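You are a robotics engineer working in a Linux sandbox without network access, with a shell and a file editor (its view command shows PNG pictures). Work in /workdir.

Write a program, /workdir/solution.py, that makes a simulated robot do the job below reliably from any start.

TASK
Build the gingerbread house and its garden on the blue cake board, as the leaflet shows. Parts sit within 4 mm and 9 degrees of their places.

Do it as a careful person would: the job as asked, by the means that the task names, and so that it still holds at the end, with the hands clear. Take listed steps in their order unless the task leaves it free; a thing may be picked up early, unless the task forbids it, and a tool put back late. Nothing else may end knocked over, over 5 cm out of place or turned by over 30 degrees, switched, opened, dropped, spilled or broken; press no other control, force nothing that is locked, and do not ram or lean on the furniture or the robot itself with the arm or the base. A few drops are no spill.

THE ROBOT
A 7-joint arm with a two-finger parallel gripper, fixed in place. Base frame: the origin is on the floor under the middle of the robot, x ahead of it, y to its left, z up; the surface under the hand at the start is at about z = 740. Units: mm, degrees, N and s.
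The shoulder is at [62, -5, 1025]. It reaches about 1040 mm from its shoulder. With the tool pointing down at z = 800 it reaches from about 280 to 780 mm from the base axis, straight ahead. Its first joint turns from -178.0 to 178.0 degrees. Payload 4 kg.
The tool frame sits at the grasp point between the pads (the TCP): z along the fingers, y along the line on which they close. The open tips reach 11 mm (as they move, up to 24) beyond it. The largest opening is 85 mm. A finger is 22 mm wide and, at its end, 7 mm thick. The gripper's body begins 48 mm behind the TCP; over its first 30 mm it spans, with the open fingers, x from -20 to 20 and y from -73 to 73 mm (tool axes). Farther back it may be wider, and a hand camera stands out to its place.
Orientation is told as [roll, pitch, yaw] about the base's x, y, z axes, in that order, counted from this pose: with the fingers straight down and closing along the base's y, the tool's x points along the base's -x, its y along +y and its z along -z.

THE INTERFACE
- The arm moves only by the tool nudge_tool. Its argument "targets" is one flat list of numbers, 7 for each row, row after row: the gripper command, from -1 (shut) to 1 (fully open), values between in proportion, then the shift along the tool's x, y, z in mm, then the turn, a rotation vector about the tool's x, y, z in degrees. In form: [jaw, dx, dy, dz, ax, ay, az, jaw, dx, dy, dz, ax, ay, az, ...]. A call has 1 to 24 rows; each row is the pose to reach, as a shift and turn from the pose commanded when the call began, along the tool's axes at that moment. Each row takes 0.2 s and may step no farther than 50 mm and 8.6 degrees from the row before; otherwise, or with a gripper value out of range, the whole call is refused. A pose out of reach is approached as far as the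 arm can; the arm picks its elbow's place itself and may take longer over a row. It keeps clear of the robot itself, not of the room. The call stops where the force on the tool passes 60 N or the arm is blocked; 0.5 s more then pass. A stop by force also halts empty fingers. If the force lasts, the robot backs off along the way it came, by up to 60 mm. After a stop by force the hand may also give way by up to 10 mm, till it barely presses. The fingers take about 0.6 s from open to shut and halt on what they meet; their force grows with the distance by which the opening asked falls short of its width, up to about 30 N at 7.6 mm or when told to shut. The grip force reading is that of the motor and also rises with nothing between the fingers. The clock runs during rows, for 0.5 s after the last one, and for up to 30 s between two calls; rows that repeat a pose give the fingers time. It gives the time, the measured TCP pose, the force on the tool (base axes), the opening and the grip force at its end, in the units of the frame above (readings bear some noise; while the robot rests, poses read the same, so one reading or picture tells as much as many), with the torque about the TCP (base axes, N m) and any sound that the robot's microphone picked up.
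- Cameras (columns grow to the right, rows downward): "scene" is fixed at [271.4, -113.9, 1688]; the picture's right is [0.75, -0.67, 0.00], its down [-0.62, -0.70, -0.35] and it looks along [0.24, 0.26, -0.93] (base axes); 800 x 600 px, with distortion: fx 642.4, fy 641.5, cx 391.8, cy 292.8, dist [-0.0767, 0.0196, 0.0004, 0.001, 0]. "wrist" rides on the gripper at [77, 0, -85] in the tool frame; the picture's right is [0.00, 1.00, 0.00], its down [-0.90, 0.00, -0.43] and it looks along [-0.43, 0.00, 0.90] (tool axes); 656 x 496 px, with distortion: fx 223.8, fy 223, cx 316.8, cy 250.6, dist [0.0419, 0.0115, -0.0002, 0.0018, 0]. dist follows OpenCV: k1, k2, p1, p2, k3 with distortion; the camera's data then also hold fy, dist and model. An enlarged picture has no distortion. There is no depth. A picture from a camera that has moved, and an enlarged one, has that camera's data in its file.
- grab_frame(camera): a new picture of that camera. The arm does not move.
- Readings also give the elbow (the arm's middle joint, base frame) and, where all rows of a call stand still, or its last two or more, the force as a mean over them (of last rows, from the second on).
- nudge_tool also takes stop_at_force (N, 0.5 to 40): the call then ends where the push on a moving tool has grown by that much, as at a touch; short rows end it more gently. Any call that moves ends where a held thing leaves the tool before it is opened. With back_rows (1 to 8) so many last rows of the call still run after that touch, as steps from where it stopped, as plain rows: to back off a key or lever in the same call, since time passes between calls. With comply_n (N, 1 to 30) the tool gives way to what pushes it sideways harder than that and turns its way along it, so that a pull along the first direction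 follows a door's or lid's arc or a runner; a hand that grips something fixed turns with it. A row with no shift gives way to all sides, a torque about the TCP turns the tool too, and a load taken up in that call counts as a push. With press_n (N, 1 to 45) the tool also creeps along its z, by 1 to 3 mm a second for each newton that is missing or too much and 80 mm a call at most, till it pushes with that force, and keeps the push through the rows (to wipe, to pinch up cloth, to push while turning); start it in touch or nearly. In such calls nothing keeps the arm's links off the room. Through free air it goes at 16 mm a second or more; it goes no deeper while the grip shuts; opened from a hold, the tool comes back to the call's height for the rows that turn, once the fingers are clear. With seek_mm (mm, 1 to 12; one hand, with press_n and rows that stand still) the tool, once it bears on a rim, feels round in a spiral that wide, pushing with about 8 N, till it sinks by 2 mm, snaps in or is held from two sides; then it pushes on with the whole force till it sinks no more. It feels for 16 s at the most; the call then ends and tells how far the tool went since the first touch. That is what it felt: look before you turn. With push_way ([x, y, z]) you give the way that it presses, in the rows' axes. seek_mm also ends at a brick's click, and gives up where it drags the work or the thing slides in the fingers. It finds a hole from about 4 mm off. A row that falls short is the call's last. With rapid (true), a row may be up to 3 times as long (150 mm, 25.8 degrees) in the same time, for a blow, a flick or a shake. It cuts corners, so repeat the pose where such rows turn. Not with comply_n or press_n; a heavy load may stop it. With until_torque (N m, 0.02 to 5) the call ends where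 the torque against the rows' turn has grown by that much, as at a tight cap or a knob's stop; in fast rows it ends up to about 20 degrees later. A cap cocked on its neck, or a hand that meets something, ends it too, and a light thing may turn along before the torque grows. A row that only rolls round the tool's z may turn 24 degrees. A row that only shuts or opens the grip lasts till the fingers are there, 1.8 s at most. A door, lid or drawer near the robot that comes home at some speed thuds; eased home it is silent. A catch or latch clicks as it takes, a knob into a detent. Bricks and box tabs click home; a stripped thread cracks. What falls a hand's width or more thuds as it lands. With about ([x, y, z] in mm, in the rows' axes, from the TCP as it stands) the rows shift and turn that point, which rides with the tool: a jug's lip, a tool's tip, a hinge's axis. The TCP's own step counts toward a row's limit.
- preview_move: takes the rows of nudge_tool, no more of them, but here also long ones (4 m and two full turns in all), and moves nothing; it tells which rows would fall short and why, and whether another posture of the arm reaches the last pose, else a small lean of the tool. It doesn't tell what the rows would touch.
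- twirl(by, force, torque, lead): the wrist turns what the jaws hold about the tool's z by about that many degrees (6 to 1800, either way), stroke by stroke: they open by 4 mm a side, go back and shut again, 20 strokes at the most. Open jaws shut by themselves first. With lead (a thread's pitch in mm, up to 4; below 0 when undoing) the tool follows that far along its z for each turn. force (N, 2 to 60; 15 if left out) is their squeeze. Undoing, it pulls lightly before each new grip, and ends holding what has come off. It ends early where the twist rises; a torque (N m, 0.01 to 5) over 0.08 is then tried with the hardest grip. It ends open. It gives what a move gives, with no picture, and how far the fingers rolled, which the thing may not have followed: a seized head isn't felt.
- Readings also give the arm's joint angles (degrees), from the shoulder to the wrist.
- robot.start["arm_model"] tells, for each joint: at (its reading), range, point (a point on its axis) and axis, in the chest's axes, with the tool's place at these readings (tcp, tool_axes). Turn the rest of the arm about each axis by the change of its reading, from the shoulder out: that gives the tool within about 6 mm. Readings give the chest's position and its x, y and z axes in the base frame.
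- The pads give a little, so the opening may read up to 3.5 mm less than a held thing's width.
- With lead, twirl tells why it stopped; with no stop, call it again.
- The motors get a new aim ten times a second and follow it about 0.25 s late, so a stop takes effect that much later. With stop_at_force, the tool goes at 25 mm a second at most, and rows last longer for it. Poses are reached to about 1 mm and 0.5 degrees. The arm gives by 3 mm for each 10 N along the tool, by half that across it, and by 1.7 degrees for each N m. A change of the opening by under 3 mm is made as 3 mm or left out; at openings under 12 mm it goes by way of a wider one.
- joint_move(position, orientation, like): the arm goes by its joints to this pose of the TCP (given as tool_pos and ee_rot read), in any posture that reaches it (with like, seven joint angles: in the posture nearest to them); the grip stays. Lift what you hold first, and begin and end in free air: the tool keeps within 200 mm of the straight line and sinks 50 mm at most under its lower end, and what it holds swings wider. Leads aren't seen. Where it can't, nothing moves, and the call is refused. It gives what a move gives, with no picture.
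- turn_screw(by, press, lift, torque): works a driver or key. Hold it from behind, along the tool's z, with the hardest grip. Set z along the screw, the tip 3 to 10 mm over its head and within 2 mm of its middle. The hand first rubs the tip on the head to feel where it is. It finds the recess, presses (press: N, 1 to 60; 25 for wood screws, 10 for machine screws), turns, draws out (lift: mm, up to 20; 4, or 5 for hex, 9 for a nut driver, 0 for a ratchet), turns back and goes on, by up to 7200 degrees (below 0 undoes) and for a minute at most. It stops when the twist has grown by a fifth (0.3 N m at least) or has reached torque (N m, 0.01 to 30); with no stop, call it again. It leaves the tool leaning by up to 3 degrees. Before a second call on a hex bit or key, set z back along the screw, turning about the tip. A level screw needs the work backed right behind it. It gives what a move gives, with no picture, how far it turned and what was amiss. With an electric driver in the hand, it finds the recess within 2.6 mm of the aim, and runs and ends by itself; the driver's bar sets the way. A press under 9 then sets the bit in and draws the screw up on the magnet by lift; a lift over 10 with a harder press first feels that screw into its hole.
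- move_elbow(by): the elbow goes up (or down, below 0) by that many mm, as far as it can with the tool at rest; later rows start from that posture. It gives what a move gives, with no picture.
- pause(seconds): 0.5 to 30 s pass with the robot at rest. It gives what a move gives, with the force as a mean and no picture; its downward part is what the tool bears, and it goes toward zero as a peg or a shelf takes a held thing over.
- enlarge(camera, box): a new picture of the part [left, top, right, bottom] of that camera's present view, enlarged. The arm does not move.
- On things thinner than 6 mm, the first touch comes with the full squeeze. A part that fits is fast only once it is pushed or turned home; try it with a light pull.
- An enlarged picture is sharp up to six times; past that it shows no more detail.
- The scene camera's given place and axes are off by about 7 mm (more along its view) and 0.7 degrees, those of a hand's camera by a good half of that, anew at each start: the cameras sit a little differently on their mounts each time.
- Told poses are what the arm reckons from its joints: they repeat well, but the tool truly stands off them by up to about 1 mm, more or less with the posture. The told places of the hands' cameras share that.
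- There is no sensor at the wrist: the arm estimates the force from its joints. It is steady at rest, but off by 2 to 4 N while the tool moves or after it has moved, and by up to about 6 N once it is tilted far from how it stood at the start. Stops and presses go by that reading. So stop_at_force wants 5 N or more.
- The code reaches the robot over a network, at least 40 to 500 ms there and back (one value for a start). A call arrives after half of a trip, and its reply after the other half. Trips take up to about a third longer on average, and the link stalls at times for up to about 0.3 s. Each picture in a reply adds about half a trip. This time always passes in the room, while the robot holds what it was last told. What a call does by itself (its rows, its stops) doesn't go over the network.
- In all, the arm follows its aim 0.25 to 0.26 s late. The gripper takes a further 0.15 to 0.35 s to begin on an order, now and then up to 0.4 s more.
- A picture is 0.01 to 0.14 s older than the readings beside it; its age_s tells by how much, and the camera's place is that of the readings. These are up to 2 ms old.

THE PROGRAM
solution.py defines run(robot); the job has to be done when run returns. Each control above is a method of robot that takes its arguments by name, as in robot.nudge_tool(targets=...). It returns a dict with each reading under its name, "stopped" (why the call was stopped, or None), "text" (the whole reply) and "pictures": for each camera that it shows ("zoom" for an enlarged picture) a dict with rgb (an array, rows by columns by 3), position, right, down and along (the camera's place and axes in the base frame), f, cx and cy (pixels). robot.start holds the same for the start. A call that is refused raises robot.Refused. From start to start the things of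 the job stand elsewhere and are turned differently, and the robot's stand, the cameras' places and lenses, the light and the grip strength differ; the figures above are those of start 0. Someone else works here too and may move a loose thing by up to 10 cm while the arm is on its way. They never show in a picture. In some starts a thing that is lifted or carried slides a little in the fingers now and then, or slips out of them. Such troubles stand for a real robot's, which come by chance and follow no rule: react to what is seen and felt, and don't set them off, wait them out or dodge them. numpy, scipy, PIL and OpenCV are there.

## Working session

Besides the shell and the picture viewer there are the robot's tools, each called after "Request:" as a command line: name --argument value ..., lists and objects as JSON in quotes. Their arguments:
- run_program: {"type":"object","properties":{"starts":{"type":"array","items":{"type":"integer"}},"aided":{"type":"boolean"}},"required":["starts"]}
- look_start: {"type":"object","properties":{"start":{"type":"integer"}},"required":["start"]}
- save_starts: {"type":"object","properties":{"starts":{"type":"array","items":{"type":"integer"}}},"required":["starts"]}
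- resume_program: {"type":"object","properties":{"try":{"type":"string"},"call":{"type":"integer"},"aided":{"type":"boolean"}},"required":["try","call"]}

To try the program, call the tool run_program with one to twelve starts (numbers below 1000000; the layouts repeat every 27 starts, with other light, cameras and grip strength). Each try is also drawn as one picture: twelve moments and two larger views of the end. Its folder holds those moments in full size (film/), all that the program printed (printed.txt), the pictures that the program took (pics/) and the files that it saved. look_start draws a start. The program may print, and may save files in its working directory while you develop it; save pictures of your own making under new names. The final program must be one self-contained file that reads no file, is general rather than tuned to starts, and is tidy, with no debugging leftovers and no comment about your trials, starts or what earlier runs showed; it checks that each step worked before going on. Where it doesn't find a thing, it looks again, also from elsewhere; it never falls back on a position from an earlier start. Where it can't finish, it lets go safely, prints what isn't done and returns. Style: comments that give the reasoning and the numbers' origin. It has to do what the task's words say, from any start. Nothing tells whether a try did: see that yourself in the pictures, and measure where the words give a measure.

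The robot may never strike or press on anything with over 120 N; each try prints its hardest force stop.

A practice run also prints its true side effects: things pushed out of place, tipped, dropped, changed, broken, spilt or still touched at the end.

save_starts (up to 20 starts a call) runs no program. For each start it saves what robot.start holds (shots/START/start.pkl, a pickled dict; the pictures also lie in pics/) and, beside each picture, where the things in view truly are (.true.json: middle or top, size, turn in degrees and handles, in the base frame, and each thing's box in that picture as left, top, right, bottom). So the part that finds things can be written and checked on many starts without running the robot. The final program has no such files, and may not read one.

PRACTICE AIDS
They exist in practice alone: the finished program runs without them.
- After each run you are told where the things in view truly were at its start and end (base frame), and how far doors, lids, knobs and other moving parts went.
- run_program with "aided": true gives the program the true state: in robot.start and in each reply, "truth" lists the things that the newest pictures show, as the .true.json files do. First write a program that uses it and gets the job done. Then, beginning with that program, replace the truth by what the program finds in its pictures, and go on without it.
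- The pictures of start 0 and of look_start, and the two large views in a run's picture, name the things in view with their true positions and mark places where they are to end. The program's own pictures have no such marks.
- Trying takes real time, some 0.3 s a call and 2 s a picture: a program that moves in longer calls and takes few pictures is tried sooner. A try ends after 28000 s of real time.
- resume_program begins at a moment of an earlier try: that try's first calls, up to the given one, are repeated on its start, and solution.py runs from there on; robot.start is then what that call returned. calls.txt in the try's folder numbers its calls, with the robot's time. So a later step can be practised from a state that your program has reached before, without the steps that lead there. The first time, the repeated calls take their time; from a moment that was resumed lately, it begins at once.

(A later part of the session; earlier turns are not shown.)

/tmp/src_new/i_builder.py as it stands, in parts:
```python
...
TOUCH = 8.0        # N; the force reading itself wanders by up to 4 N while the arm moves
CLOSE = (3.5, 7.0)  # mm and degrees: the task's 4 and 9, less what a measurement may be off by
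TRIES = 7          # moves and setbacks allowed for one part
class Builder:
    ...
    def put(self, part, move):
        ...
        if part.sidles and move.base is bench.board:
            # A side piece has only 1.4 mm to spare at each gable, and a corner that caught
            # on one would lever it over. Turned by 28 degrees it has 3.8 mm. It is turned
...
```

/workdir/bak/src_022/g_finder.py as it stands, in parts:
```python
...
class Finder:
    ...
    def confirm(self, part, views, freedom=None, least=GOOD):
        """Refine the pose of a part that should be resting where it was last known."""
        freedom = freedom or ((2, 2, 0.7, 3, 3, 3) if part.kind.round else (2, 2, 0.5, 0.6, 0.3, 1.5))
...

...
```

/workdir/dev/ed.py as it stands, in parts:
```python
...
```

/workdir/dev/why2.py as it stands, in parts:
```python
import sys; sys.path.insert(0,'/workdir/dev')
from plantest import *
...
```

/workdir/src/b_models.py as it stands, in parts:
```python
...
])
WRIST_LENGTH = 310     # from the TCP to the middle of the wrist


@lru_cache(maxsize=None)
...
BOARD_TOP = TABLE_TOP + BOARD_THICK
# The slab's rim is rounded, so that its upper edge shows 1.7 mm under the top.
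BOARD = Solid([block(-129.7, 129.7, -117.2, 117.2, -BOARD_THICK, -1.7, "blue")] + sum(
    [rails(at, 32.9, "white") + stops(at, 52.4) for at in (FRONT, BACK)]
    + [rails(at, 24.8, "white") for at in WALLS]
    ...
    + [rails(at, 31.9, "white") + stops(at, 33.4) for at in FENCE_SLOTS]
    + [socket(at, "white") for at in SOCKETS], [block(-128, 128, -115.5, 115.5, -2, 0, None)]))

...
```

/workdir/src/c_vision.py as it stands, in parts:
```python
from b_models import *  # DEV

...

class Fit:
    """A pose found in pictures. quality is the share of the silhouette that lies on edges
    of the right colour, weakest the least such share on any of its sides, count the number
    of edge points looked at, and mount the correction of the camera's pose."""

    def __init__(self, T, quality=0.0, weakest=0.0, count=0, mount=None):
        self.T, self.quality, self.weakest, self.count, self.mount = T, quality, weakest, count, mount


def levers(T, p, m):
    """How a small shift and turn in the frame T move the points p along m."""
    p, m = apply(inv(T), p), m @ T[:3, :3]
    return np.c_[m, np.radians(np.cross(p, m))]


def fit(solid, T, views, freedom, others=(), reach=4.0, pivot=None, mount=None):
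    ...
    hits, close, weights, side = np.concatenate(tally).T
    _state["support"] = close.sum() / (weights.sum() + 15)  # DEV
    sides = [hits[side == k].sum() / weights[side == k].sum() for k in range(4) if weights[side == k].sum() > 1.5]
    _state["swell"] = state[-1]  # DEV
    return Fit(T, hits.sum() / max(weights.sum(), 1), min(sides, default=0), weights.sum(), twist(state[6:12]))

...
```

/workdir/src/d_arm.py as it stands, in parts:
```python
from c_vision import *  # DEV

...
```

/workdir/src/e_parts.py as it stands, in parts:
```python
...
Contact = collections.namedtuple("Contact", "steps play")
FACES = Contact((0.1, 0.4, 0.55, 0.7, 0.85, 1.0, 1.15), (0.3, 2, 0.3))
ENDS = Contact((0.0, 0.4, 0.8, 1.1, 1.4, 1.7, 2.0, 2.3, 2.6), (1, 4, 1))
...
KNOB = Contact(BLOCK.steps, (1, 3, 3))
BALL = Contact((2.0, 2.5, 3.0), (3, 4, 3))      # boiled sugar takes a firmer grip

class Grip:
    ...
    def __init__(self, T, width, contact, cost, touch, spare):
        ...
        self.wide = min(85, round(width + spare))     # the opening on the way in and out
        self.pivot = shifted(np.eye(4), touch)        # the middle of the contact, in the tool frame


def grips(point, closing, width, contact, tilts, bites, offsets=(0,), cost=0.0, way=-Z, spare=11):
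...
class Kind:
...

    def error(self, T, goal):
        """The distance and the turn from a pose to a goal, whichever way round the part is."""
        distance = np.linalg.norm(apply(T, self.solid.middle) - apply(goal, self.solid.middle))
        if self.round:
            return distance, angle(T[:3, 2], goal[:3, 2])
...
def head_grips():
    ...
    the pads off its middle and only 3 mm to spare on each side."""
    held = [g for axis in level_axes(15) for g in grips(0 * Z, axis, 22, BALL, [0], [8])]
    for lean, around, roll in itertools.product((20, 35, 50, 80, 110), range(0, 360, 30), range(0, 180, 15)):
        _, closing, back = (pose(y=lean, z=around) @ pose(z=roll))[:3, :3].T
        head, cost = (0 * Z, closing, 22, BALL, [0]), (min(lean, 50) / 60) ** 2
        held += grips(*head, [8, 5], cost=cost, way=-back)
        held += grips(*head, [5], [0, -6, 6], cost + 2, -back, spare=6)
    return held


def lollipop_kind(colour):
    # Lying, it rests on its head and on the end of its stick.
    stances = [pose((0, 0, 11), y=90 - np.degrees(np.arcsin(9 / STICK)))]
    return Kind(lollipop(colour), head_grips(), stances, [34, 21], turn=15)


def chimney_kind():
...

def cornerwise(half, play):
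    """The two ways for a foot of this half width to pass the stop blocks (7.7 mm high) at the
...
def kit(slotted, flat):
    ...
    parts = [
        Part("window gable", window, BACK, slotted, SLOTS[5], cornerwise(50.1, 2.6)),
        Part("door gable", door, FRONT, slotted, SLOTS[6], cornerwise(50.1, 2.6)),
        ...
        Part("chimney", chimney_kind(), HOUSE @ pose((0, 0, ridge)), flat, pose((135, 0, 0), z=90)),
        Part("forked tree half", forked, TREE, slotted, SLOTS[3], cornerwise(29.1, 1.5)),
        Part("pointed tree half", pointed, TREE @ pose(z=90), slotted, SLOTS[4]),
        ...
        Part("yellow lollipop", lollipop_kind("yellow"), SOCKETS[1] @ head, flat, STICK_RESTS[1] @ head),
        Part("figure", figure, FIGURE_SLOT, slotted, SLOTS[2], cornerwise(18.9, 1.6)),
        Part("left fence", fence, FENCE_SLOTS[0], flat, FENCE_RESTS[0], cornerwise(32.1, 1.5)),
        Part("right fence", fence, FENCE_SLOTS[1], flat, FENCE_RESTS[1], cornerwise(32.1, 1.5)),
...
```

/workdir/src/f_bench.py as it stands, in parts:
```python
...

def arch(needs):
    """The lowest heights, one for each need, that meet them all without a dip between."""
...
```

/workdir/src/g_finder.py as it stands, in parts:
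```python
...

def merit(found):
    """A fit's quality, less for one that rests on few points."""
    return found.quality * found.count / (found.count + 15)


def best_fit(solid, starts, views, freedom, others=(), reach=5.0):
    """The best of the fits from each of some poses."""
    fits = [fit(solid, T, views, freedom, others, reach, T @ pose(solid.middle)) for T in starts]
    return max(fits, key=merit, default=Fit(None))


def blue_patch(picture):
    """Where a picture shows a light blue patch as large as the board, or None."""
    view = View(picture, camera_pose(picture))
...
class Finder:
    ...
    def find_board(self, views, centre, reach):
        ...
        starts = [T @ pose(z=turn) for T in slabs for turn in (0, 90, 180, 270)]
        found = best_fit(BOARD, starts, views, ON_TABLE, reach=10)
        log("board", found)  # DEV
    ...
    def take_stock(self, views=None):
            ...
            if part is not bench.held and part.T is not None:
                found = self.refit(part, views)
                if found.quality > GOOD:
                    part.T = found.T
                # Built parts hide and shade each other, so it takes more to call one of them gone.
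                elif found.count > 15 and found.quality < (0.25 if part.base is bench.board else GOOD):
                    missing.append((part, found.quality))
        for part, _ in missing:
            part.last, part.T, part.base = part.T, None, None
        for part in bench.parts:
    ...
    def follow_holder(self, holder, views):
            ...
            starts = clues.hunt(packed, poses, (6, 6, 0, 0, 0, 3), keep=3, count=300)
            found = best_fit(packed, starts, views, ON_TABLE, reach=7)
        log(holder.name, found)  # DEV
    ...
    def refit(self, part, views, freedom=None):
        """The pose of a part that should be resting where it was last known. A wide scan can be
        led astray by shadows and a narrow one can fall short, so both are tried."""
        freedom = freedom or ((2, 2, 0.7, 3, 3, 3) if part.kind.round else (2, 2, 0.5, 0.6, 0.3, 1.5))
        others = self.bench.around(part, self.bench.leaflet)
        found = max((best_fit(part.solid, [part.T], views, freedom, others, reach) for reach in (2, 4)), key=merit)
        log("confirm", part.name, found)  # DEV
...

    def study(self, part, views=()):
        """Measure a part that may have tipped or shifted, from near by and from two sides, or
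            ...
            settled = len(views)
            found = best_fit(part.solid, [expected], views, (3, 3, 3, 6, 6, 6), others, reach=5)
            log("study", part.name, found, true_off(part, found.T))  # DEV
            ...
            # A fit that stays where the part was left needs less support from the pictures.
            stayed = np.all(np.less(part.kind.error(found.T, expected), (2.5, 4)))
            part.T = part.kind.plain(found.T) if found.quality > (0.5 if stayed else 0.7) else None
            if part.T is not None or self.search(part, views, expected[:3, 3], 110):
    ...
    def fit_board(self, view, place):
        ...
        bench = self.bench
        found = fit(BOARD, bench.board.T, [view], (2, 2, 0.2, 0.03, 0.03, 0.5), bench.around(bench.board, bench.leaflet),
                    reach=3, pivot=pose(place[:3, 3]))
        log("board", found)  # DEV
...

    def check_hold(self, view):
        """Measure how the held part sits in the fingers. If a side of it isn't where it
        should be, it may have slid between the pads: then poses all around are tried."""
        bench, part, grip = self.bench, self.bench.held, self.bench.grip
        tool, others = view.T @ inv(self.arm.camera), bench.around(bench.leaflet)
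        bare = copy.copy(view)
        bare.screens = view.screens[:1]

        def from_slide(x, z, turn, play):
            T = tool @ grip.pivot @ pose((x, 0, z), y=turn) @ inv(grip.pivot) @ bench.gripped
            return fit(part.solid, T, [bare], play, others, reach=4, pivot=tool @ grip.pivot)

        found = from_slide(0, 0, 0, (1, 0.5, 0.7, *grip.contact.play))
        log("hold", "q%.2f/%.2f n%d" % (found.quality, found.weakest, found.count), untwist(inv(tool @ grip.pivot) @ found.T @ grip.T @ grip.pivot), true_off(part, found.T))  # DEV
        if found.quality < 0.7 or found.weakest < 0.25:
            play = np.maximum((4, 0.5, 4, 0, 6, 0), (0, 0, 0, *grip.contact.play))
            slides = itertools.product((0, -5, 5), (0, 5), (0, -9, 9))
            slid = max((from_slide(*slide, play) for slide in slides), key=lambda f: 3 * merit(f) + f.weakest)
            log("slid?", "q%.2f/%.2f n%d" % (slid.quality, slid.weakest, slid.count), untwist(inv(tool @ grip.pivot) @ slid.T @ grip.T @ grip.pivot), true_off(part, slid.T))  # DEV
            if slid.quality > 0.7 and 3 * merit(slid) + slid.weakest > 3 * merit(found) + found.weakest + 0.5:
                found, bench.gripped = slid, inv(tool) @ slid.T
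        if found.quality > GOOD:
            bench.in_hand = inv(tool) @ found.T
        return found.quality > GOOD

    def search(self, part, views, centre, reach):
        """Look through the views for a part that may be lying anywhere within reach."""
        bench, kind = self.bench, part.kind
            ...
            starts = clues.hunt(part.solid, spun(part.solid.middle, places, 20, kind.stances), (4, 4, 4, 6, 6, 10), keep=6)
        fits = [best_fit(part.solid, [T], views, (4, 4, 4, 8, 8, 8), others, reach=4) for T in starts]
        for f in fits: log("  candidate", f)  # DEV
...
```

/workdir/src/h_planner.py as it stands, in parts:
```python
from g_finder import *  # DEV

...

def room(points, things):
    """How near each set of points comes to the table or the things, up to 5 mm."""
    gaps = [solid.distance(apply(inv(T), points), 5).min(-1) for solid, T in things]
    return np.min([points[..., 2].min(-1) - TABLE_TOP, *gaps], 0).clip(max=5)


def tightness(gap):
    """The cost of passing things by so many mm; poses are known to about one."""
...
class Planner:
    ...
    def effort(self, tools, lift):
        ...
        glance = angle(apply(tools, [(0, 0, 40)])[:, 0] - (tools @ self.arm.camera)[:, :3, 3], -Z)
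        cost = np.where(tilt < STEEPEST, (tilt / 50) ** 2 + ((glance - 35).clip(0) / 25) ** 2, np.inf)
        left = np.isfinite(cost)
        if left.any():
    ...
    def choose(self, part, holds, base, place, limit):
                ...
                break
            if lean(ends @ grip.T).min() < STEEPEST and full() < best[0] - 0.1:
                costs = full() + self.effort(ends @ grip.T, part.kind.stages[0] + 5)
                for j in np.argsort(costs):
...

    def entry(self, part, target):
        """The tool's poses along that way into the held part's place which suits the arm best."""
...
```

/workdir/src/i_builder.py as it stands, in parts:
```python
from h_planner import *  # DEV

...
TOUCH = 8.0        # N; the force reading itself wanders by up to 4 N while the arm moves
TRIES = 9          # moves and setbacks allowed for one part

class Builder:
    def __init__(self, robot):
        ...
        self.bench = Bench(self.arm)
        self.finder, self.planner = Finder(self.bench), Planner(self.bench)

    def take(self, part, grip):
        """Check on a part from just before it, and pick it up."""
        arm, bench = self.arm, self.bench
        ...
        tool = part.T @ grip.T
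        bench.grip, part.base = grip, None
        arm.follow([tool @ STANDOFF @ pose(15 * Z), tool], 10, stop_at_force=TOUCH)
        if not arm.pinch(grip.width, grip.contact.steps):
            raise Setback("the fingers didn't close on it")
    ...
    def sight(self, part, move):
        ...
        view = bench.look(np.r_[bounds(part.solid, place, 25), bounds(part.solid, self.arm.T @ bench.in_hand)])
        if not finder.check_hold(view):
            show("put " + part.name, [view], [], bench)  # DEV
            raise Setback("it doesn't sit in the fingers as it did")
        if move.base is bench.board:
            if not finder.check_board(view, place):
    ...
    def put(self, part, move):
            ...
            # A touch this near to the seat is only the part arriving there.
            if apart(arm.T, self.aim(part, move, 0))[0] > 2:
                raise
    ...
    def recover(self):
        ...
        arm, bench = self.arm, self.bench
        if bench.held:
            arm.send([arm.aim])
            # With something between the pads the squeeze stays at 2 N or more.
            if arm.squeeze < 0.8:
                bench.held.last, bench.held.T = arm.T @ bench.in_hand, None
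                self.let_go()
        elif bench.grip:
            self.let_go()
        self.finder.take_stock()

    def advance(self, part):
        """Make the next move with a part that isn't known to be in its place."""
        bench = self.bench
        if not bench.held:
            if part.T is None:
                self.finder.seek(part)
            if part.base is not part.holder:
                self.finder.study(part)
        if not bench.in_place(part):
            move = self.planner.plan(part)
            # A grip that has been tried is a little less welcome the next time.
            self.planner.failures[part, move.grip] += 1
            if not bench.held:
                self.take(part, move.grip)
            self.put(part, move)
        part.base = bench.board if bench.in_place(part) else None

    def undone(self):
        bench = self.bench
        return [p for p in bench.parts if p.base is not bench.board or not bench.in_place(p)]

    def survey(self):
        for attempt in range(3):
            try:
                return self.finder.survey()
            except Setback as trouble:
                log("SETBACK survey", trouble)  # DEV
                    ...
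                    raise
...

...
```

```bash
cd /workdir && python - <<'E'
import sys; sys.path.insert(0,'/workdir/dev')
from ed import *
sub('b_models','''# The slab's rim is rounded, so that its upper edge shows 1.7 mm under the top.
BOARD = Solid([block(-129.7, 129.7, -117.2, 117.2, -BOARD_THICK, -1.7, "blue")] + sum(''','''# The slab's rim is rounded, so that its upper edge shows 1.7 mm under the top.
BOARD = Solid([block(-129.7, 129.7, -117.2, 117.2, -BOARD_THICK, -1.7, "blue"),
               block(-127, 127, -114.5, 114.5, -2, 0, "edgeless")] + sum(''')
sub('b_models',''', [block(-128, 128, -115.5, 115.5, -2, 0, None)]))''',''', []))''')
cut('c_vision','class Fit:','def levers','''class Fit:
    """A pose found in pictures. quality is the share of the silhouette that lies on edges
    of the right colour, weakest the least such share on any of its sides, and count the number
    of edge points looked at. support is a finer measure, for choosing between fits: it
    also weighs how near and how clear the edges are. mount corrects the camera's pose."""

    def __init__(self, T, quality=0.0, weakest=0.0, count=0, support=0.0, mount=None):
        self.T, self.quality, self.weakest, self.count = T, quality, weakest, count
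        self.support, self.mount = support, mount


''')
sub('c_vision','''    _state["support"] = close.sum() / (weights.sum() + 15)  # DEV
''','')
sub('c_vision','''    _state["swell"] = state[-1]  # DEV
    return Fit(T, hits.sum() / max(weights.sum(), 1), min(sides, default=0), weights.sum(), twist(state[6:12]))''','''    count = weights.sum()
    # The 15 makes a fit that rests on few points count for less.
    return Fit(T, hits.sum() / max(count, 1), min(sides, default=0), count, close.sum() / (count + 15), twist(state[6:12]))''')
cut('g_finder','def merit','def blue_patch','''def merit(found):
    return found.support


def best_fit(solid, starts, views, freedom, others=(), reaches=(5,), pivot=None):
    """The best of the fits from each of some poses. A wide scan can be led astray by
    shadows and a narrow one can fall short, so more than one reach may be tried."""
    fits = [fit(solid, T, views, freedom, others, reach, T @ pose(solid.middle) if pivot is None else pivot)
            for T in starts for reach in reaches]
    return max(fits, key=merit, default=Fit(None))


''')
sub('g_finder','best_fit(BOARD, starts, views, ON_TABLE, reach=10)','best_fit(BOARD, starts, views, ON_TABLE, reaches=[10])')
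sub('g_finder','views, ON_TABLE, reach=7)','views, ON_TABLE, reaches=[7])',0)
sub('g_finder','''should be resting where it was last known. A wide scan can be
        led astray by shadows and a narrow one can fall short, so both are tried."""''','''should be resting where it was last known."""''')
sub('g_finder','max((best_fit(part.solid, [part.T], views, freedom, others, reach) for reach in (2, 4)), key=merit)','best_fit(part.solid, [part.T], views, freedom, others, (2, 4))')
sub('g_finder','(4, 4, 4, 8, 8, 8), others, reach=4)','(4, 4, 4, 8, 8, 8), others, [4])')
sub('g_finder','''        found = fit(BOARD, bench.board.T, [view], (2, 2, 0.2, 0.03, 0.03, 0.5), bench.around(bench.board, bench.leaflet),
                    reach=3, pivot=pose(place[:3, 3]))''','''        found = best_fit(BOARD, [bench.board.T], [view], (2, 2, 0.2, 0.03, 0.03, 0.5),
                         bench.around(bench.board, bench.leaflet), (1.2, 3), pose(place[:3, 3]))''')
sub('g_finder','(3, 3, 3, 6, 6, 6), others, reach=5)','(3, 3, 3, 6, 6, 6), others)')
sub('z_dev',"return 'q%.2f/%.2f n%d at %s ypr %s'%(a.quality,a.weakest,a.count,","return 'q%.2f/%.2f s%.2f n%d at %s ypr %s'%(a.quality,a.weakest,a.support,a.count,")
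E
cat > dev/hold.py <<'E'
from ds import *
# support of the held part's fit at gravity slides, with and without a made-up slide
for i,r in enumerate(items('check_hold')):
    if i%3: continue
    v=setup(r)[0]; part=b.held; grip=b.grip; tool=v.T@m.inv(b.arm.camera); others=b.around(b.leaflet)
    bare=m.copy.copy(v); bare.screens=v.screens[:1]
    row=[]
    for d in (-8,-5,-2.5,0,2.5,5,8):
        T=m.shifted(tool@b.gripped,-d*m.Z)
        f=m.fit(part.solid,T,[bare],(0.7,0.5,0.7,*grip.contact.play),others,reach=3,pivot=tool@grip.pivot)
        dz=(m.apply(f.T,part.solid.middle)-m.apply(tool@b.gripped,part.solid.middle))
        row.append('%.2f(%4.1f)'%(f.support,-dz[2]))
        if d==0: f0=f
    print(r['run'][4:],'%4d'%r['t'],'%-18s'%part.name,' '.join(row),'q%.2f/%.2f n%3d'%(f0.quality,f0.weakest,f0.count),m.true_off(part,f0.T)[9:27])
E
cd dev && time python hold.py
```

```text
start0  102 window gable       0.55(-7.9) 0.62(-4.9) 0.67(-2.3) 0.69( 0.1) 0.69( 2.4) 0.67( 5.0) 0.65( 7.9) q1.00/1.00 n 64 [ 0.1 -1.3 -0.7] t
start0  132 door gable         0.40(-7.9) 0.51(-4.9) 0.62(-2.3) 0.64( 0.0) 0.62( 2.5) 0.61( 5.0) 0.58( 8.0) q1.00/1.00 n 60 [-0.  -0.7 -1.3] t
start0  218 right side piece   0.32(-7.9) 0.37(-4.9) 0.42(-2.4) 0.47( 0.1) 0.49( 2.4) 0.49( 5.0) 0.48( 7.9) q0.98/0.97 n 43 [ 0.4  0.3 -0.9] t
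start0  256 left roof          0.41(-7.9) 0.43(-4.8) 0.56(-0.8) 0.70( 0.7) 0.76( 2.1) 0.73( 2.9) 0.42( 7.0) q0.98/0.92 n121 [ 1.  -0.8 -0.6] t
start0  325 chimney            0.48(-6.7) 0.52(-4.6) 0.41(-2.6) 0.45(-0.3) 0.41( 1.9) 0.36( 4.0) 0.06( 7.9) q0.85/0.65 n 71 [-0.9 -0.7  1. ] t
start0  359 chimney            0.39(-7.6) 0.61(-4.4) 0.70(-2.3) 0.70(-0.3) 0.53( 1.9) 0.36( 4.9) 0.32( 7.8) q1.00/1.00 n 61 [ 0.  -1.2 -1.1] t
start0  393 forked tree half   0.49(-8.0) 0.50(-5.0) 0.52(-2.4) 0.55(-0.0) 0.53( 2.4) 0.51( 5.0) 0.50( 8.0) q0.99/0.76 n 48 [ 3.5 -0.7  4.7] t
start0  476 pointed tree half  0.32(-7.9) 0.35(-5.0) 0.36(-2.5) 0.40(-0.1) 0.40( 2.5) 0.39( 5.0) 0.37( 8.0) q0.86/0.74 n 36 [ 0.   0.3 -1.1] t
start0  652 chimney            0.04(-7.9) 0.06(-5.0) 0.39(-1.8) 0.62( 0.5) 0.63( 1.8) 0.37( 3.7) 0.03( 7.9) q1.00/1.00 n 34 [ 0.1 -0.7 -2.9] t
start2  167 door gable         0.16(-7.9) 0.25(-4.8) 0.33(-2.3) 0.39( 0.0) 0.39( 2.6) 0.40( 5.1) 0.41( 8.0) q0.75/0.42 n 71 [ 0.   0.5 -0.9] t
start2  209 left side piece    0.33(-7.9) 0.45(-4.7) 0.51(-2.3) 0.54( 0.1) 0.48( 2.4) 0.46( 4.9) 0.38( 7.8) q0.98/1.00 n 44 [ 1.4 -0.1  5.4] t
start2  290 left roof          0.25(-7.7) 0.29(-3.4) 0.39(-1.3) 0.45( 0.6) 0.49( 2.2) 0.47( 4.1) 0.31( 7.9) q0.67/0.56 n157 [-0.2 -0.5 -1.2] t
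start2  328 right roof         0.19(-7.5) 0.18(-5.4) 0.61( 0.0) 0.64( 0.5) 0.58( 0.9) 0.30( 3.7) 0.28( 7.9) q0.97/0.94 n117 [ 0.2 -1.1 -1.3] t
start2  391 chimney            0.35(-7.8) 0.34(-4.9) 0.52(-2.1) 0.51( 0.1) 0.39( 2.2) 0.37( 5.0) 0.37( 7.9) q0.95/0.75 n 39 [-0.4  0.1 -3. ] t
start2  433 forked tree half   0.22(-7.9) 0.25(-4.9) 0.30(-2.4) 0.32( 0.1) 0.36( 2.6) 0.38( 5.0) 0.34( 8.1) q0.73/0.02 n 37 [ 0.6  0.6 -0.5] t
start2  492 forked tree half   0.46(-8.0) 0.47(-5.0) 0.47(-2.5) 0.50( 0.0) 0.46( 2.5) 0.45( 5.0) 0.44( 8.0) q0.97/0.93 n 49 [ 2.6 -0.8  2.1] t
start2  539 pointed tree half  0.51(-7.9) 0.52(-4.9) 0.51(-2.5) 0.50( 0.0) 0.52( 2.5) 0.51( 5.0) 0.49( 7.9) q0.80/0.72 n 41 [ 1.9  0.1 10.1] t
start2  574 pointed tree half  0.54(-7.9) 0.53(-4.9) 0.52(-2.5) 0.50(-0.0) 0.48( 2.4) 0.47( 4.9) 0.45( 7.9) q0.97/0.75 n 41 [ 4.8 -0.6 22.9] t
start2  633 pointed tree half  0.51(-8.0) 0.49(-5.0) 0.48(-2.5) 0.45(-0.0) 0.42( 2.5) 0.40( 5.0) 0.35( 8.0) q0.88/0.70 n 39 [ 0.7 -1.2 29.8] t
start2  674 red lollipop       0.37(-7.8) 0.62(-3.1) 0.68(-1.6) 0.65(-0.2) 0.56( 1.7) 0.48( 4.2) 0.38( 8.0) q0.97/0.93 n 93 [ 0.4 -0.4 -0.7] t
start2  737 figure             0.16(-8.0) 0.18(-5.0) 0.18(-2.4) 0.20(-0.0) 0.20( 2.4) 0.22( 5.0) 0.20( 8.1) q0.42/0.00 n 41 [-0.2 -1.2 -1.4] t
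start2  789 left fence         0.21(-8.0) 0.27(-5.0) 0.36(-2.2) 0.44( 0.1) 0.39( 2.4) 0.36( 5.0) 0.31( 8.0) q0.95/0.50 n 38 [ 0.1 -0.1 -2. ] t
start3  106 window gable       0.61(-7.9) 0.67(-4.9) 0.69(-2.2) 0.74( 0.1) 0.73( 2.3) 0.74( 5.0) 0.75( 8.0) q1.00/1.00 n 76 [ 0.3 -0.8 -0.9] t
start3  145 door gable         0.54(-7.8) 0.61(-4.8) 0.68(-2.3) 0.73( 0.1) 0.73( 2.5) 0.72( 4.9) 0.72( 7.9) q1.00/1.00 n 85 [ 0.4 -0.7 -1.1] t
start3  227 right side piece   0.45(-8.0) 0.46(-4.8) 0.51(-2.3) 0.53(-0.0) 0.54( 2.4) 0.55( 4.9) 0.54( 7.8) q0.86/0.00 n 40 [-0.  -0.3 -0.6] t
start3  285 left roof          0.25(-7.9) 0.28(-4.5) 0.49(-0.4) 0.63( 0.4) 0.56( 1.0) 0.42( 3.9) 0.33( 7.8) q0.94/0.74 n124 [-0.2 -0.1 -0.1] t
start3  354 chimney            0.03(-7.9) 0.38(-3.5) 0.64(-1.7) 0.64(-0.4) 0.60( 0.7) 0.03( 5.1) 0.01( 8.0) q1.00/1.00 n 34 [ 0.4 -0.2 -1.4] t
start3  385 forked tree half   0.49(-8.0) 0.53(-5.0) 0.54(-2.5) 0.57( 0.0) 0.59( 2.5) 0.57( 5.0) 0.51( 8.0) q0.91/0.36 n 43 [ 0.1 -0.4 -0.5] t
start3  473 pointed tree half  0.46(-7.9) 0.50(-4.9) 0.48(-2.4) 0.55(-0.0) 0.54( 2.5) 0.53( 5.0) 0.54( 8.0) q0.95/0.75 n 24 [ 0.5 -0.5 -1.4] t
start3  510 red lollipop       0.43(-7.9) 0.56(-3.6) 0.62(-2.1) 0.61(-0.7) 0.50( 1.3) 0.42( 5.0) 0.38( 8.0) q0.97/0.90 n 96 [ 0.4 -1.  -1.4] t
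start3  579 figure             0.44(-8.0) 0.50(-5.0) 0.54(-2.7) 0.53(-0.1) 0.48( 2.5) 0.43( 5.0) 0.39( 8.0) q0.94/0.64 n 37 [-1.1 -1.  -0.3] t
start3  618 figure             0.32(-8.0) 0.35(-4.9) 0.40(-2.5) 0.42(-0.0) 0.38( 2.5) 0.35( 5.0) 0.30( 8.0) q0.93/0.72 n 31 [ 0.7 -0.4  1. ] t
start3  717 right fence        0.43(-8.0) 0.47(-5.0) 0.55(-1.9) 0.55(-0.4) 0.48( 2.5) 0.44( 4.9) 0.39( 8.0) q1.00/0.99 n 35 [-0.1 -0.2 -1.8] t
start3  794 chimney            0.03(-7.8) 0.08(-4.6) 0.39(-2.0) 0.62( 0.0) 0.60( 1.3) 0.33( 4.2) 0.02( 7.9) q1.00/1.00 n 34 [-0.7 -0.2 -1.7] t
start3  882 chimney            0.04(-7.8) 0.50(-2.8) 0.63(-1.5) 0.64(-0.3) 0.54( 1.0) 0.00( 5.0) 0.00( 7.9) q1.00/1.00 n 39 [ 0.1  1.9 -2.2] t
start3  954 chimney            0.00(-8.0) 0.06(-4.8) 0.46(-1.2) 0.55( 0.1) 0.60( 1.3) 0.32( 4.1) 0.00( 8.0) q1.00/1.00 n 26 [-0.2 -0.  -2. ] t
start3 1080 yellow lollipop    0.05(-7.9) 0.07(-5.0) 0.14(-2.1) 0.15(-0.1) 0.14( 1.8) 0.03( 5.0) 0.03( 7.9) q0.35/0.07 n 93 [-4.  -1.7  0. ] t
start3 1191 yellow lollipop    0.32(-8.0) 0.37(-4.6) 0.41(-2.5) 0.57( 0.5) 0.53( 2.1) 0.48( 4.5) 0.43( 7.9) q0.96/0.93 n 96 [ 0.2 -0.3 -0.8] t
start3 1242 chimney            0.01(-8.0) 0.34(-4.5) 0.51(-1.2) 0.58( 0.1) 0.52( 1.4) 0.30( 4.1) 0.03( 7.9) q1.00/1.00 n 39 [-1.5 -0.1 -2.7] t
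start44  122 window gable       0.38(-7.9) 0.42(-4.9) 0.43(-2.4) 0.45( 0.1) 0.47( 2.5) 0.47( 5.0) 0.47( 8.0) q0.96/0.95 n 76 [ 0.3  0.2 -1.1] t
start44  202 left side piece    0.38(-8.0) 0.40(-5.0) 0.39(-2.4) 0.51(-0.0) 0.49( 2.4) 0.48( 5.0) 0.47( 7.9) q0.97/0.46 n 38 [ 1.1 -0.4 -0.8] t
start44  245 right side piece   0.40(-8.0) 0.39(-5.0) 0.40(-2.4) 0.48(-0.1) 0.47( 2.5) 0.44( 5.0) 0.38( 7.9) q0.94/0.89 n 34 [ 0.9 -0.2 -0.9] t
start44  326 right roof         0.26(-7.9) 0.25(-5.6) 0.42(-0.6) 0.52( 0.2) 0.49( 0.9) 0.26( 5.0) 0.27( 7.9) q0.94/0.82 n149 [ 0.2  0.5 -0.5] t
start44  376 chimney            0.06(-7.9) 0.34(-4.1) 0.56(-1.5) 0.61(-0.1) 0.54( 1.3) 0.37( 4.0) 0.02( 8.0) q1.00/1.00 n 33 [ 0.3  0.2 -1.4] t
start44  442 pointed tree half  0.55(-8.0) 0.57(-4.9) 0.59(-2.5) 0.62( 0.0) 0.64( 2.5) 0.64( 5.0) 0.62( 8.0) q1.00/1.00 n 33 [ 0.5  0.3 -0.3] t
start44  496 red lollipop       0.34(-9.4) 0.41(-6.0) 0.45(-2.1) 0.42(-0.3) 0.36( 1.7) 0.32( 5.3) 0.31( 8.9) q0.98/0.96 n 83 [-0.1  0.2  1.8] t
start44  540 red lollipop       0.20(-7.9) 0.29(-4.4) 0.45(-2.0) 0.55( 0.2) 0.53( 2.4) 0.39( 4.6) 0.28( 7.6) q1.00/1.00 n 29 [-1.1 -0.1  0.1] t
start44  600 red lollipop       0.44(-7.9) 0.61(-4.1) 0.68(-2.2) 0.68(-0.6) 0.48( 1.6) 0.46( 4.3) 0.32( 7.9) q0.96/0.90 n 89 [ 0.  -0.1 -1.7] t
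start44  646 yellow lollipop    0.20(-7.9) 0.38(-2.8) 0.41(-1.3) 0.42( 0.1) 0.37( 1.8) 0.34( 3.5) 0.29( 5.5) q0.91/0.52 n104 [1.7 0.  4.3] tilt
real	0m15.526s
user	0m14.207s
sys	0m0.597s
```

```bash
cd /workdir && python - <<'E'
import sys; sys.path.insert(0,'/workdir/dev')
from ed import *
# --- parts
cut('e_parts','def cornerwise','# A side piece has only','')
sub('e_parts',', cornerwise(50.1, 2.6))',')',0)
sub('e_parts',', cornerwise(29.1, 1.5))',')')
sub('e_parts',', cornerwise(18.9, 1.6))',')')
sub('e_parts',', cornerwise(32.1, 1.5))',')',0)
sub('e_parts','1.0, 1.15), (0.3, 2, 0.3))','1.0, 1.15), (0.3, 0.4, 0.3))')
sub('e_parts','BALL = Contact((2.0, 2.5, 3.0), (3, 4, 3))','BALL = Contact((2.0, 2.5, 3.0, 3.5), (3, 4, 3))')
cut('e_parts','    held = [g for axis in level_axes(15)','def lollipop_kind','''    held = [g for axis in level_axes(15) for g in grips(0 * Z, axis, 22, BALL, [0], [8])]
    for lean, around, roll in itertools.product((20, 35, 45, 55, 80, 100, 120), range(0, 360, 30), range(0, 180, 15)):
        _, closing, back = (pose(y=lean, z=around) @ pose(z=roll))[:3, :3].T
        # The pads meet either the band round the head or the ball beside it.
        width = 2 * max(10.1, 11 * np.hypot(*closing[:2]) + 2.6 * abs(closing[2]))
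        head, cost = (0 * Z, closing, width, BALL, [0]), (min(lean, 50) / 60) ** 2
        held += grips(*head, [8, 5], cost=cost, way=-back)
        held += grips(*head, [5], [0, -6, 6], cost + 2, -back, spare=6)
    for grip in held:
        # To be aimed at its socket, the stick must not be behind the head as the camera sees it.
        grip.blind = ((26 - angle(apply(grip.T, CAMERA), Z)).clip(0) / 8) ** 2
    return held


''')
sub('e_parts','''        self.pivot = shifted(np.eye(4), touch)        # the middle of the contact, in the tool frame
''','''        self.pivot = shifted(np.eye(4), touch)        # the middle of the contact, in the tool frame
        self.blind = 0.0                              # a further cost where the part has to be aimed
''')
sub('b_models','''WRIST_LENGTH = 310     # from the TCP to the middle of the wrist
''','''WRIST_LENGTH = 310     # from the TCP to the middle of the wrist
CAMERA = (77, 0, -85)
''')
sub('e_parts','''    def error(self, T, goal):
        """The distance and the turn from a pose to a goal, whichever way round the part is."""
        distance = np.linalg.norm(apply(T, self.solid.middle) - apply(goal, self.solid.middle))
''','''    def tipped(self, T):
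        """A pose, and the four that come of tipping the part by 6 degrees on its foot."""
        foot = pose(self.solid.low[2] * Z)
        lift = self.solid.high * np.sin(np.radians(6)) * (not self.round)
        tips = [pose(lift[0] * Z, y=turn) for turn in (-6, 6)] + [pose(lift[1] * Z, x=turn) for turn in (-6, 6)]
        return [T] + [T @ foot @ tip @ inv(foot) for tip in tips]

    def error(self, T, goal):
        """The distance and the turn from a pose to a goal, whichever way round the part is.
        A lollipop leans by up to 6 degrees in its socket, so it is judged by its stick's lower half."""
        mark = -0.75 * STICK * Z if self.round else self.solid.middle
        distance = np.linalg.norm(apply(T, mark) - apply(goal, mark))
''')
sub('f_bench','CLOSE = (3.5, 7.0)','CLOSE = (3.3, 7.5)')
# --- finder
cut('g_finder','''                found = self.refit(part, views)
                if found.quality > GOOD:''','''                # Built parts hide''','''                found = self.refit(part, views)
                if found.quality > GOOD:
                    # What was measured from near by stands, unless the part seems to have moved.
                    if part.base is not bench.board:
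                        part.T = found.T
                    elif not stayed(part, found.T):
                        part.T, part.base = found.T, None
''')
sub('g_finder','''def merit(found):''','''def stayed(part, T):
    """Whether a pose is the part's known one, but for the errors of measurement."""
    return np.all(np.less(part.kind.error(T, part.T), (2.5, 4)))


def merit(found):''')
sub('g_finder','''best_fit(part.solid, [expected], views, (3, 3, 3, 6, 6, 6), others)''','''best_fit(part.solid, part.kind.tipped(expected), views, (3, 3, 3, 6, 6, 6), others, (2, 5))''')
sub('g_finder','''            stayed = np.all(np.less(part.kind.error(found.T, expected), (2.5, 4)))
            part.T = part.kind.plain(found.T) if found.quality > (0.5 if stayed else 0.7) else None''','''            enough = 0.5 if stayed(part, found.T) else 0.7
            part.T = part.kind.plain(found.T) if found.quality > enough else None''')
cut('g_finder','    def check_hold','    def search','''    def check_hold(self, view):
        """Measure how the held part sits in the fingers; False if it can't be made out.

        The camera sees a plate edge on, and can't tell how far that has slid along its line
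        of sight. Other parts are also looked for where they would be after a slide.
        """
        bench, part, grip = self.bench, self.bench.held, self.bench.grip
        tool, others = view.T @ inv(self.arm.camera), bench.around(bench.leaflet)
        bare = copy.copy(view)
        bare.screens = view.screens[:1]

        def after(drops, shift):
            starts = [shifted(tool @ bench.gripped, -drop * Z) for drop in drops]
            return best_fit(part.solid, starts, [bare], (*shift, *grip.contact.play), others, (2, 4), tool @ grip.pivot)

        found = after([0], (1, 0.5, 0.7))
        log("hold", "q%.2f/%.2f s%.2f n%d" % (found.quality, found.weakest, found.support, found.count), untwist(inv(tool @ grip.pivot) @ found.T @ grip.T @ grip.pivot), true_off(part, found.T))  # DEV
        if not part.kind.flat:
            slid = after([2, 5, 8], (2, 0.5, 2))
            if slid.quality > 0.7 and slid.support > found.support + 0.12:
                log("slid", "q%.2f/%.2f s%.2f n%d" % (slid.quality, slid.weakest, slid.support, slid.count), untwist(inv(tool @ grip.pivot) @ slid.T @ grip.T @ grip.pivot), true_off(part, slid.T))  # DEV
                found, bench.gripped = slid, inv(tool) @ slid.T
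        if found.quality > GOOD:
            bench.in_hand = inv(tool) @ found.T
        return found.quality > GOOD

''')
# --- planner
sub('h_planner','''        cost = np.where(tilt < STEEPEST, (tilt / 50) ** 2 + ((glance - 35).clip(0) / 25) ** 2, np.inf)
''','''        cost = (tilt / 50) ** 2 + ((tilt - 48).clip(0) / 7) ** 2 + ((glance - 35).clip(0) / 25) ** 2
        cost[tilt > STEEPEST] = np.inf
''')
sub('h_planner','''            if lean(ends @ grip.T).min() < STEEPEST and full() < best[0] - 0.1:
                costs = full() + self.effort(''','''            blind = grip.blind if base is self.bench.board else 0
            if lean(ends @ grip.T).min() < STEEPEST and least + blind < best[0] - 0.1 > full() + blind:
                costs = full() + blind + self.effort(''')
sub('h_planner','''    def entry(self''','''    def blocker(self, part):
        """A loose part that is where this one is to go, or None."""
        bench = self.bench
        points = apply(bench.board.T @ part.goal, part.solid.skin(3)[0])
        loose = [p for p in bench.parts if p is not part and p.T is not None and p.base is None and not bench.in_place(p)]
        return next((p for p in loose if p.solid.distance(apply(inv(p.T), points), 5).min() < 1.5), None)

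    def entry(self''')
# --- builder
sub('i_builder','''        self.finder, self.planner = Finder(self.bench), Planner(self.bench)
''','''        self.finder, self.planner = Finder(self.bench), Planner(self.bench)
        self.jolted = False       # the held part may have shifted in the fingers
        self.checked = False      # nothing has been touched since the last look at everything
''')
sub('i_builder','''        bench.grip, part.base = grip, None
''','''        bench.grip, part.base = grip, None
        self.jolted = self.checked = False
''')
sub('i_builder','''        if not finder.check_hold(view):
            show("put " + part.name, [view], [], bench)  # DEV
            raise Setback("it doesn't sit in the fingers as it did")
''','''        seen = finder.check_hold(view)
        if self.arm.squeeze < HOLDING:
            raise Setback("it has slipped out of the fingers")
        # A part that can't be made out is taken anew, unless that has been tried before.
        if not seen and move.base is bench.board and self.doubts[part] < 2:
            show("put " + part.name, [view], [], bench)  # DEV
            self.doubts[part] += 1
            self.jolted = True
            raise Setback("it doesn't sit in the fingers as it did")
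''')
sub('i_builder','''        self.checked = False      # nothing''','''        self.doubts = collections.Counter()
        self.checked = False      # nothing''')
sub('i_builder','''TRIES = 9 ''','''HOLDING = 0.8      # N; with a part between the pads the squeeze stays at 2 N or more
TRIES = 12''')
sub('i_builder','''            if apart(arm.T, self.aim(part, move, 0))[0] > 2:''','''            if apart(arm.T, self.aim(part, move, 0))[0] > 3:''')
cut('i_builder','''        if bench.held:
            arm.send([arm.aim])''','    def undone','''        if bench.held:
            self.jolted |= bool(arm.stopped)
            arm.send([arm.aim])
            if arm.squeeze < HOLDING:
                bench.held.last, bench.held.T = arm.T @ bench.in_hand, None
                self.let_go()
        elif bench.grip:
            self.let_go()
        self.finder.take_stock()
        self.checked = not bench.held

    def locate(self, part):
        if part.T is None:
            self.finder.seek(part)
        if part.base is not part.holder:
            self.finder.study(part)

    def carry(self, part, move):
        # A grip that has been tried is a little less welcome the next time.
        self.planner.failures[part, move.grip] += 1
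        if not self.bench.held:
            self.take(part, move.grip)
        self.put(part, move)

    def advance(self, part):
        """Make the next move with a part that isn't known to be in its place."""
        bench, planner = self.bench, self.planner
        if not bench.held:
            self.locate(part)
        blocker = planner.blocker(part)
        if bench.held and (self.jolted or blocker or part is not self.undone()[0]):
            # Put down, it can be measured well and be taken anew.
            self.carry(part, planner.aside(part))
        elif blocker and not bench.in_place(part):
            self.locate(blocker)
            if blocker is planner.blocker(part):
                self.carry(blocker, planner.aside(blocker))
        elif not bench.in_place(part):
            self.carry(part, planner.plan(part))
        if bench.in_place(part):
            part.base = bench.board

''')
cut('i_builder','''        while True:
            part = self.bench.held''','''            except Setback as trouble:
                print(f"{part.name if''','''        while self.undone() or not self.checked:
            part = self.bench.held or next(iter(self.undone()), None)
            tries[part] += 1
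            if tries[part] > TRIES:
                raise Setback("too many setbacks")
            try:
                if shaken or part is None:
                    self.recover()
                    shaken = False
                else:
                    self.advance(part)
''')
sub('i_builder','TRIES = 12','TRIES = 16')
sub('z_dev',"def true_off(part,T):\n","def true_off(part,T):\n    if T is None: return ''\n")
E
sed -i 's/TRIES = 16         # moves and setbacks allowed for one part/TRIES = 16         # moves, setbacks and recoveries allowed for one part/' src/i_builder.py; grep -n TRIES src/i_builder.py
cat > dev/stud.py <<'E'
from ds import *
for r in items('study'):
    views=setup(r); p=by[r['part']]; others=b.around(p,b.leaflet)
    f=m.best_fit(p.solid,p.kind.tipped(p.T),views,(3,3,3,6,6,6),others,(2,5))
    t=true_of(p,f.T); e=m.apply(f.T,p.solid.middle)-t['centre']; e0=m.apply(r['found'],p.solid.middle)-t['centre']
    ti=m.angle(f.T[:3,2],m.Z); ti0=m.angle(r['found'][:3,2],m.Z)
    if np.linalg.norm(e-e0)>0.6 or abs(ti-t['tilt'])>2 or np.linalg.norm(e-[0,0,1])>2: print(r['run'][4:],'%4d %-18s'%(r['t'],p.name),len(views),'q%.2f s%.2f'%(f.quality,f.support),e,'%.0f'%ti,'| old',e0,'%.0f'%ti0,'true',t['tilt'])
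E
cd dev && time python stud.py
```

```text
7:TRIES = 16         # moves, setbacks and recoveries allowed for one part
175:            if tries[part] > TRIES:
start0  368 chimney            2 q1.00 s0.80 [-2.14  0.32  1.84] 0 | old [-2.15  0.33  1.81] 0 true 0
start0  497 red lollipop       2 q0.91 s0.64 [-0.88 -1.44  2.56] 80 | old [-0.96 -1.89  2.58] 81 true 80
start0  549 red lollipop       2 q0.97 s0.67 [0.1  1.23 1.63] 80 | old [0.27 1.73 1.22] 80 true 80
start0  619 chimney            2 q1.00 s0.83 [-0.61 -0.39  3.13] 0 | old [-0.61 -0.37  3.08] 0 true 0
start0  689 red lollipop       2 q0.97 s0.71 [ 0.73 -0.52  0.46] 80 | old [0.84 0.96 0.99] 81 true 80
start0  770 red lollipop       2 q0.96 s0.73 [ 0.46 -0.49  0.82] 80 | old [0.48 1.01 1.52] 82 true 80
start0  831 red lollipop       2 q0.93 s0.66 [0.18 0.64 0.06] 80 | old [ 0.16  0.43 -0.6 ] 80 true 80
start2  268 right side piece   2 q0.87 s0.70 [ 1.93 -5.29  0.55] 2 | old [-0.37  0.16  0.67] 1 true 0
start2  713 yellow lollipop    2 q0.93 s0.65 [-1.14 -0.35  0.28] 5 | old [-1.11 -0.1  -0.87] 5 true 5
start2  756 figure             2 q0.80 s0.41 [-0.82  0.33 -0.66] 11 | old [ 2.7   0.89 -1.59] 3 true 11
start2  876 red lollipop       2 q0.96 s0.68 [-0.31 -0.86  0.53] 6 | old [-0.44 -0.81 -0.14] 6 true 6
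start2  896 red lollipop       2 q0.96 s0.69 [-0.4  -0.59  0.59] 6 | old [-0.53 -0.51 -0.37] 6 true 6
start2  918 red lollipop       2 q0.93 s0.65 [-0.34 -0.51  0.36] 6 | old [-0.41 -0.58 -1.27] 7 true 6
start3  250 right side piece   2 q0.75 s0.26 [-1.84  2.37  1.27] 9 | old [-0.7  -0.1   0.34] 0 true 0
start3  260 right side piece   4 q0.87 s0.62 [-1.88  2.4  -3.36] 1 | old [-0.63  0.08  0.37] 0 true 0
start3  520 red lollipop       2 q0.91 s0.61 [0.31 0.8  1.62] 2 | old [-0.8  -2.22  0.54] 9 true 2
start3  528 red lollipop       4 q0.94 s0.64 [0.07 0.29 0.74] 2 | old [ 0.14  0.43 -0.11] 1 true 2
start3  558 yellow lollipop    2 q0.93 s0.59 [-0.66  0.13  0.08] 6 | old [-0.5   0.24 -0.74] 5 true 6
start3  594 figure             2 q0.80 s0.46 [-0.33 -1.05 -1.79] 12 | old [-0.18 -0.98 -1.97] 11 true 11
start3  603 figure             2 q0.70 s0.37 [-0.31 -1.17 -1.73] 12 | old [-0.31 -1.18 -1.74] 12 true 11
start3  631 figure             2 q0.76 s0.43 [ 0.38 -1.02 -0.81] 0 | old [ 0.34 -1.05 -0.79] 0 true 0
start3  753 yellow lollipop    2 q0.91 s0.54 [0.14 0.57 0.26] 6 | old [ 0.15 -0.66 -0.62] 6 true 6
start3  810 red lollipop       2 q0.91 s0.58 [-0.3  -0.43  0.28] 1 | old [-0.07 -2.42  0.27] 5 true 2
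start3  841 yellow lollipop    2 q0.92 s0.58 [-0.24  0.71  1.59] 5 | old [-1.54 -0.69  1.25] 4 true 5
start3  848 yellow lollipop    4 q0.90 s0.58 [-0.36  0.48  1.  ] 5 | old [-0.33  0.23  0.32] 3 true 5
start3  901 yellow lollipop    2 q0.79 s0.41 [-1.39 -0.72  1.55] 3 | old [-0.66 -0.8   2.2 ] 3 true 5
start3  911 yellow lollipop    4 q0.82 s0.50 [-0.7  -0.79  0.16] 5 | old [-0.65 -0.82 -0.44] 5 true 5
start3  974 red lollipop       2 q0.91 s0.60 [-0.47  0.61  1.75] 2 | old [-0.25  0.69  0.63] 2 true 2
start3  984 red lollipop       4 q0.92 s0.61 [0.02 0.23 1.23] 2 | old [-1.49 -1.75  0.8 ] 6 true 2
start3 1005 red lollipop       2 q0.92 s0.56 [0.1  1.12 0.47] 2 | old [ 0.7  -1.9   0.59] 7 true 2
start3 1034 red lollipop       2 q0.84 s0.44 [ 1.5  -0.16  1.6 ] 6 | old [-1.99 -0.86 -0.32] 9 true 3
start3 1045 red lollipop       4 q0.94 s0.57 [-0.64  0.46  0.28] 3 | old [-0.88  0.2  -0.56] 4 true 3
start3 1067 yellow lollipop    2 q0.70 s0.41 [-1.16  0.3   0.3 ] 1 | old [-2.71  0.06  0.03] 4 true 6
start3 1097 yellow lollipop    2 q0.84 s0.45 [0.66 1.47 0.95] 5 | old [ 1.66 -0.07 -0.67] 7 true 6
start3 1111 yellow lollipop    4 q0.86 s0.50 [0.65 0.58 0.24] 6 | old [ 0.98  0.46 -1.  ] 6 true 6
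start44  468 red lollipop       2 q0.93 s0.72 [-0.7  -0.58  2.03] 93 | old [-1.27 -1.29  1.45] 93 true 94
start44  510 red lollipop       2 q0.92 s0.65 [-1.36  0.51  2.6 ] 79 | old [-0.69  0.62  0.01] 80 true 80
start44  515 red lollipop       2 q0.92 s0.62 [-0.98  1.08  2.71] 79 | old [-0.57  0.72  1.02] 83 true 80
start44  579 red lollipop       2 q0.93 s0.62 [ 2.05 -0.81  0.11] 8 | old [ 0.8  -0.87 -2.61] 8 true 10
start44  585 red lollipop       2 q0.97 s0.60 [ 1.01 -1.33  0.54] 10 | old [ 2.79 -0.34  0.42] 7 true 10
start44  613 red lollipop       2 q0.92 s0.59 [-0.35 -1.43  0.29] 6 | old [ 0.64  1.05 -0.11] 11 true 5
start44  619 yellow lollipop    2 q0.99 s0.48 [0.14 1.31 1.43] 80 | old [0.06 0.99 0.24] 81 true 80
start44  655 yellow lollipop    2 q0.99 s0.47 [ 0.68 -0.09  2.19] 80 | old [ 0.66 -0.56  0.88] 81 true 80
start44  661 yellow lollipop    2 q0.98 s0.54 [1.16 0.6  1.94] 80 | old [ 0.66 -0.12  1.49] 81 true 80
start44  698 yellow lollipop    2 q0.24 s0.17 [  4.04 -24.72   8.58] 9 | old [  3.48 -21.32   8.65] 5 true 126
start44  710 yellow lollipop    4 q0.13 s0.09 [  4.02 -25.18   8.02] 8 | old [  3.21 -19.55   8.03] 10 true 126
start44  738 red lollipop       2 q0.98 s0.69 [ 0.66 -0.67  0.33] 6 | old [-1.01  0.22 -0.45] 6 true 5
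start44  748 yellow lollipop    2 q0.98 s0.78 [0.51 0.18 0.37] 126 | old [ 0.71 -0.54  0.74] 126 true 126
start44  772 red lollipop       2 q0.97 s0.68 [ 0.51 -0.49  0.37] 6 | old [-2.05  0.1   0.49] 7 true 5
start44  783 yellow lollipop    2 q0.99 s0.78 [0.4  0.38 0.48] 125 | old [ 0.57 -0.29  0.79] 126 true 126
start44  822 yellow lollipop    2 q0.99 s0.80 [0.4  0.17 0.61] 125 | old [ 0.56 -0.38  1.09] 125 true 126
real	1m56.635s
user	1m55.562s
sys	0m0.671s
```

```bash
cd /workdir && python - <<'E'
import sys; sys.path.insert(0,'/workdir/dev')
from ed import *
cut('h_planner','def room(','def tightness','')
sub('f_bench','''def arch(needs):''','''def room(points, things):
    """How near each set of points comes to the table or the things, up to 5 mm."""
    gaps = [solid.distance(apply(inv(T), points), 5).min(-1) for solid, T in things]
    return np.min([points[..., 2].min(-1) - TABLE_TOP, *gaps], 0).clip(max=5)


def arch(needs):''')
sub('g_finder','''            found = best_fit(part.solid, part.kind.tipped(expected), views, (3, 3, 3, 6, 6, 6), others, (2, 5))
''','''            found = self.measure(part, views, others)
''')
sub('g_finder','''    def study(self''','''    def measure(self, part, views, others):
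        """The pose of a part that may have tipped a little. Among like-coloured neighbours a
        wrong pose can fit well, so one counts for less the more it cuts into them or has moved."""
        def likelihood(found):
            depth = -room(apply(found.T, part.solid.skin(4)[0]), others)
            distance, turn = part.kind.error(found.T, part.T)
            return found.support - 0.08 * max(depth - 1.2, 0) - 0.008 * (distance + turn) * (not part.kind.round)

        return max((best_fit(part.solid, [T], views, (3, 3, 3, 6, 6, 6), others, [reach])
                    for T in part.kind.tipped(part.T) for reach in (2, 5)), key=likelihood)

    def study(self''')
E
sed -i 's/f=m.best_fit(p.solid,p.kind.tipped(p.T),views,(3,3,3,6,6,6),others,(2,5))/f=B.finder.measure(p,views,others)/; s/for r in items(.study.):/for r in items("study",lambda r:"lolli" not in r["part"]):/' dev/stud.py; cd dev; time python stud.py
```

```text
start0  235 right side piece   2 q0.96 s0.63 [0.46 0.25 0.56] 1 | old [-1.02  0.14  0.56] 1 true 0
start0  368 chimney            2 q1.00 s0.80 [-2.13  0.28  1.86] 0 | old [-2.15  0.33  1.81] 0 true 0
start0  619 chimney            2 q1.00 s0.83 [-0.61 -0.39  3.13] 0 | old [-0.61 -0.37  3.08] 0 true 0
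start2  756 figure             2 q0.80 s0.41 [-0.82  0.33 -0.66] 11 | old [ 2.7   0.89 -1.59] 3 true 11
start3  260 right side piece   4 q0.87 s0.62 [-1.88  2.4  -3.36] 1 | old [-0.63  0.08  0.37] 0 true 0
start3  594 figure             2 q0.80 s0.46 [-0.33 -1.05 -1.79] 12 | old [-0.18 -0.98 -1.97] 11 true 11
start3  603 figure             2 q0.70 s0.37 [-0.31 -1.17 -1.73] 12 | old [-0.31 -1.18 -1.74] 12 true 11
start3  631 figure             2 q0.76 s0.43 [ 0.38 -1.02 -0.81] 0 | old [ 0.34 -1.05 -0.79] 0 true 0
real	1m14.713s
user	1m14.336s
sys	0m0.478s
```

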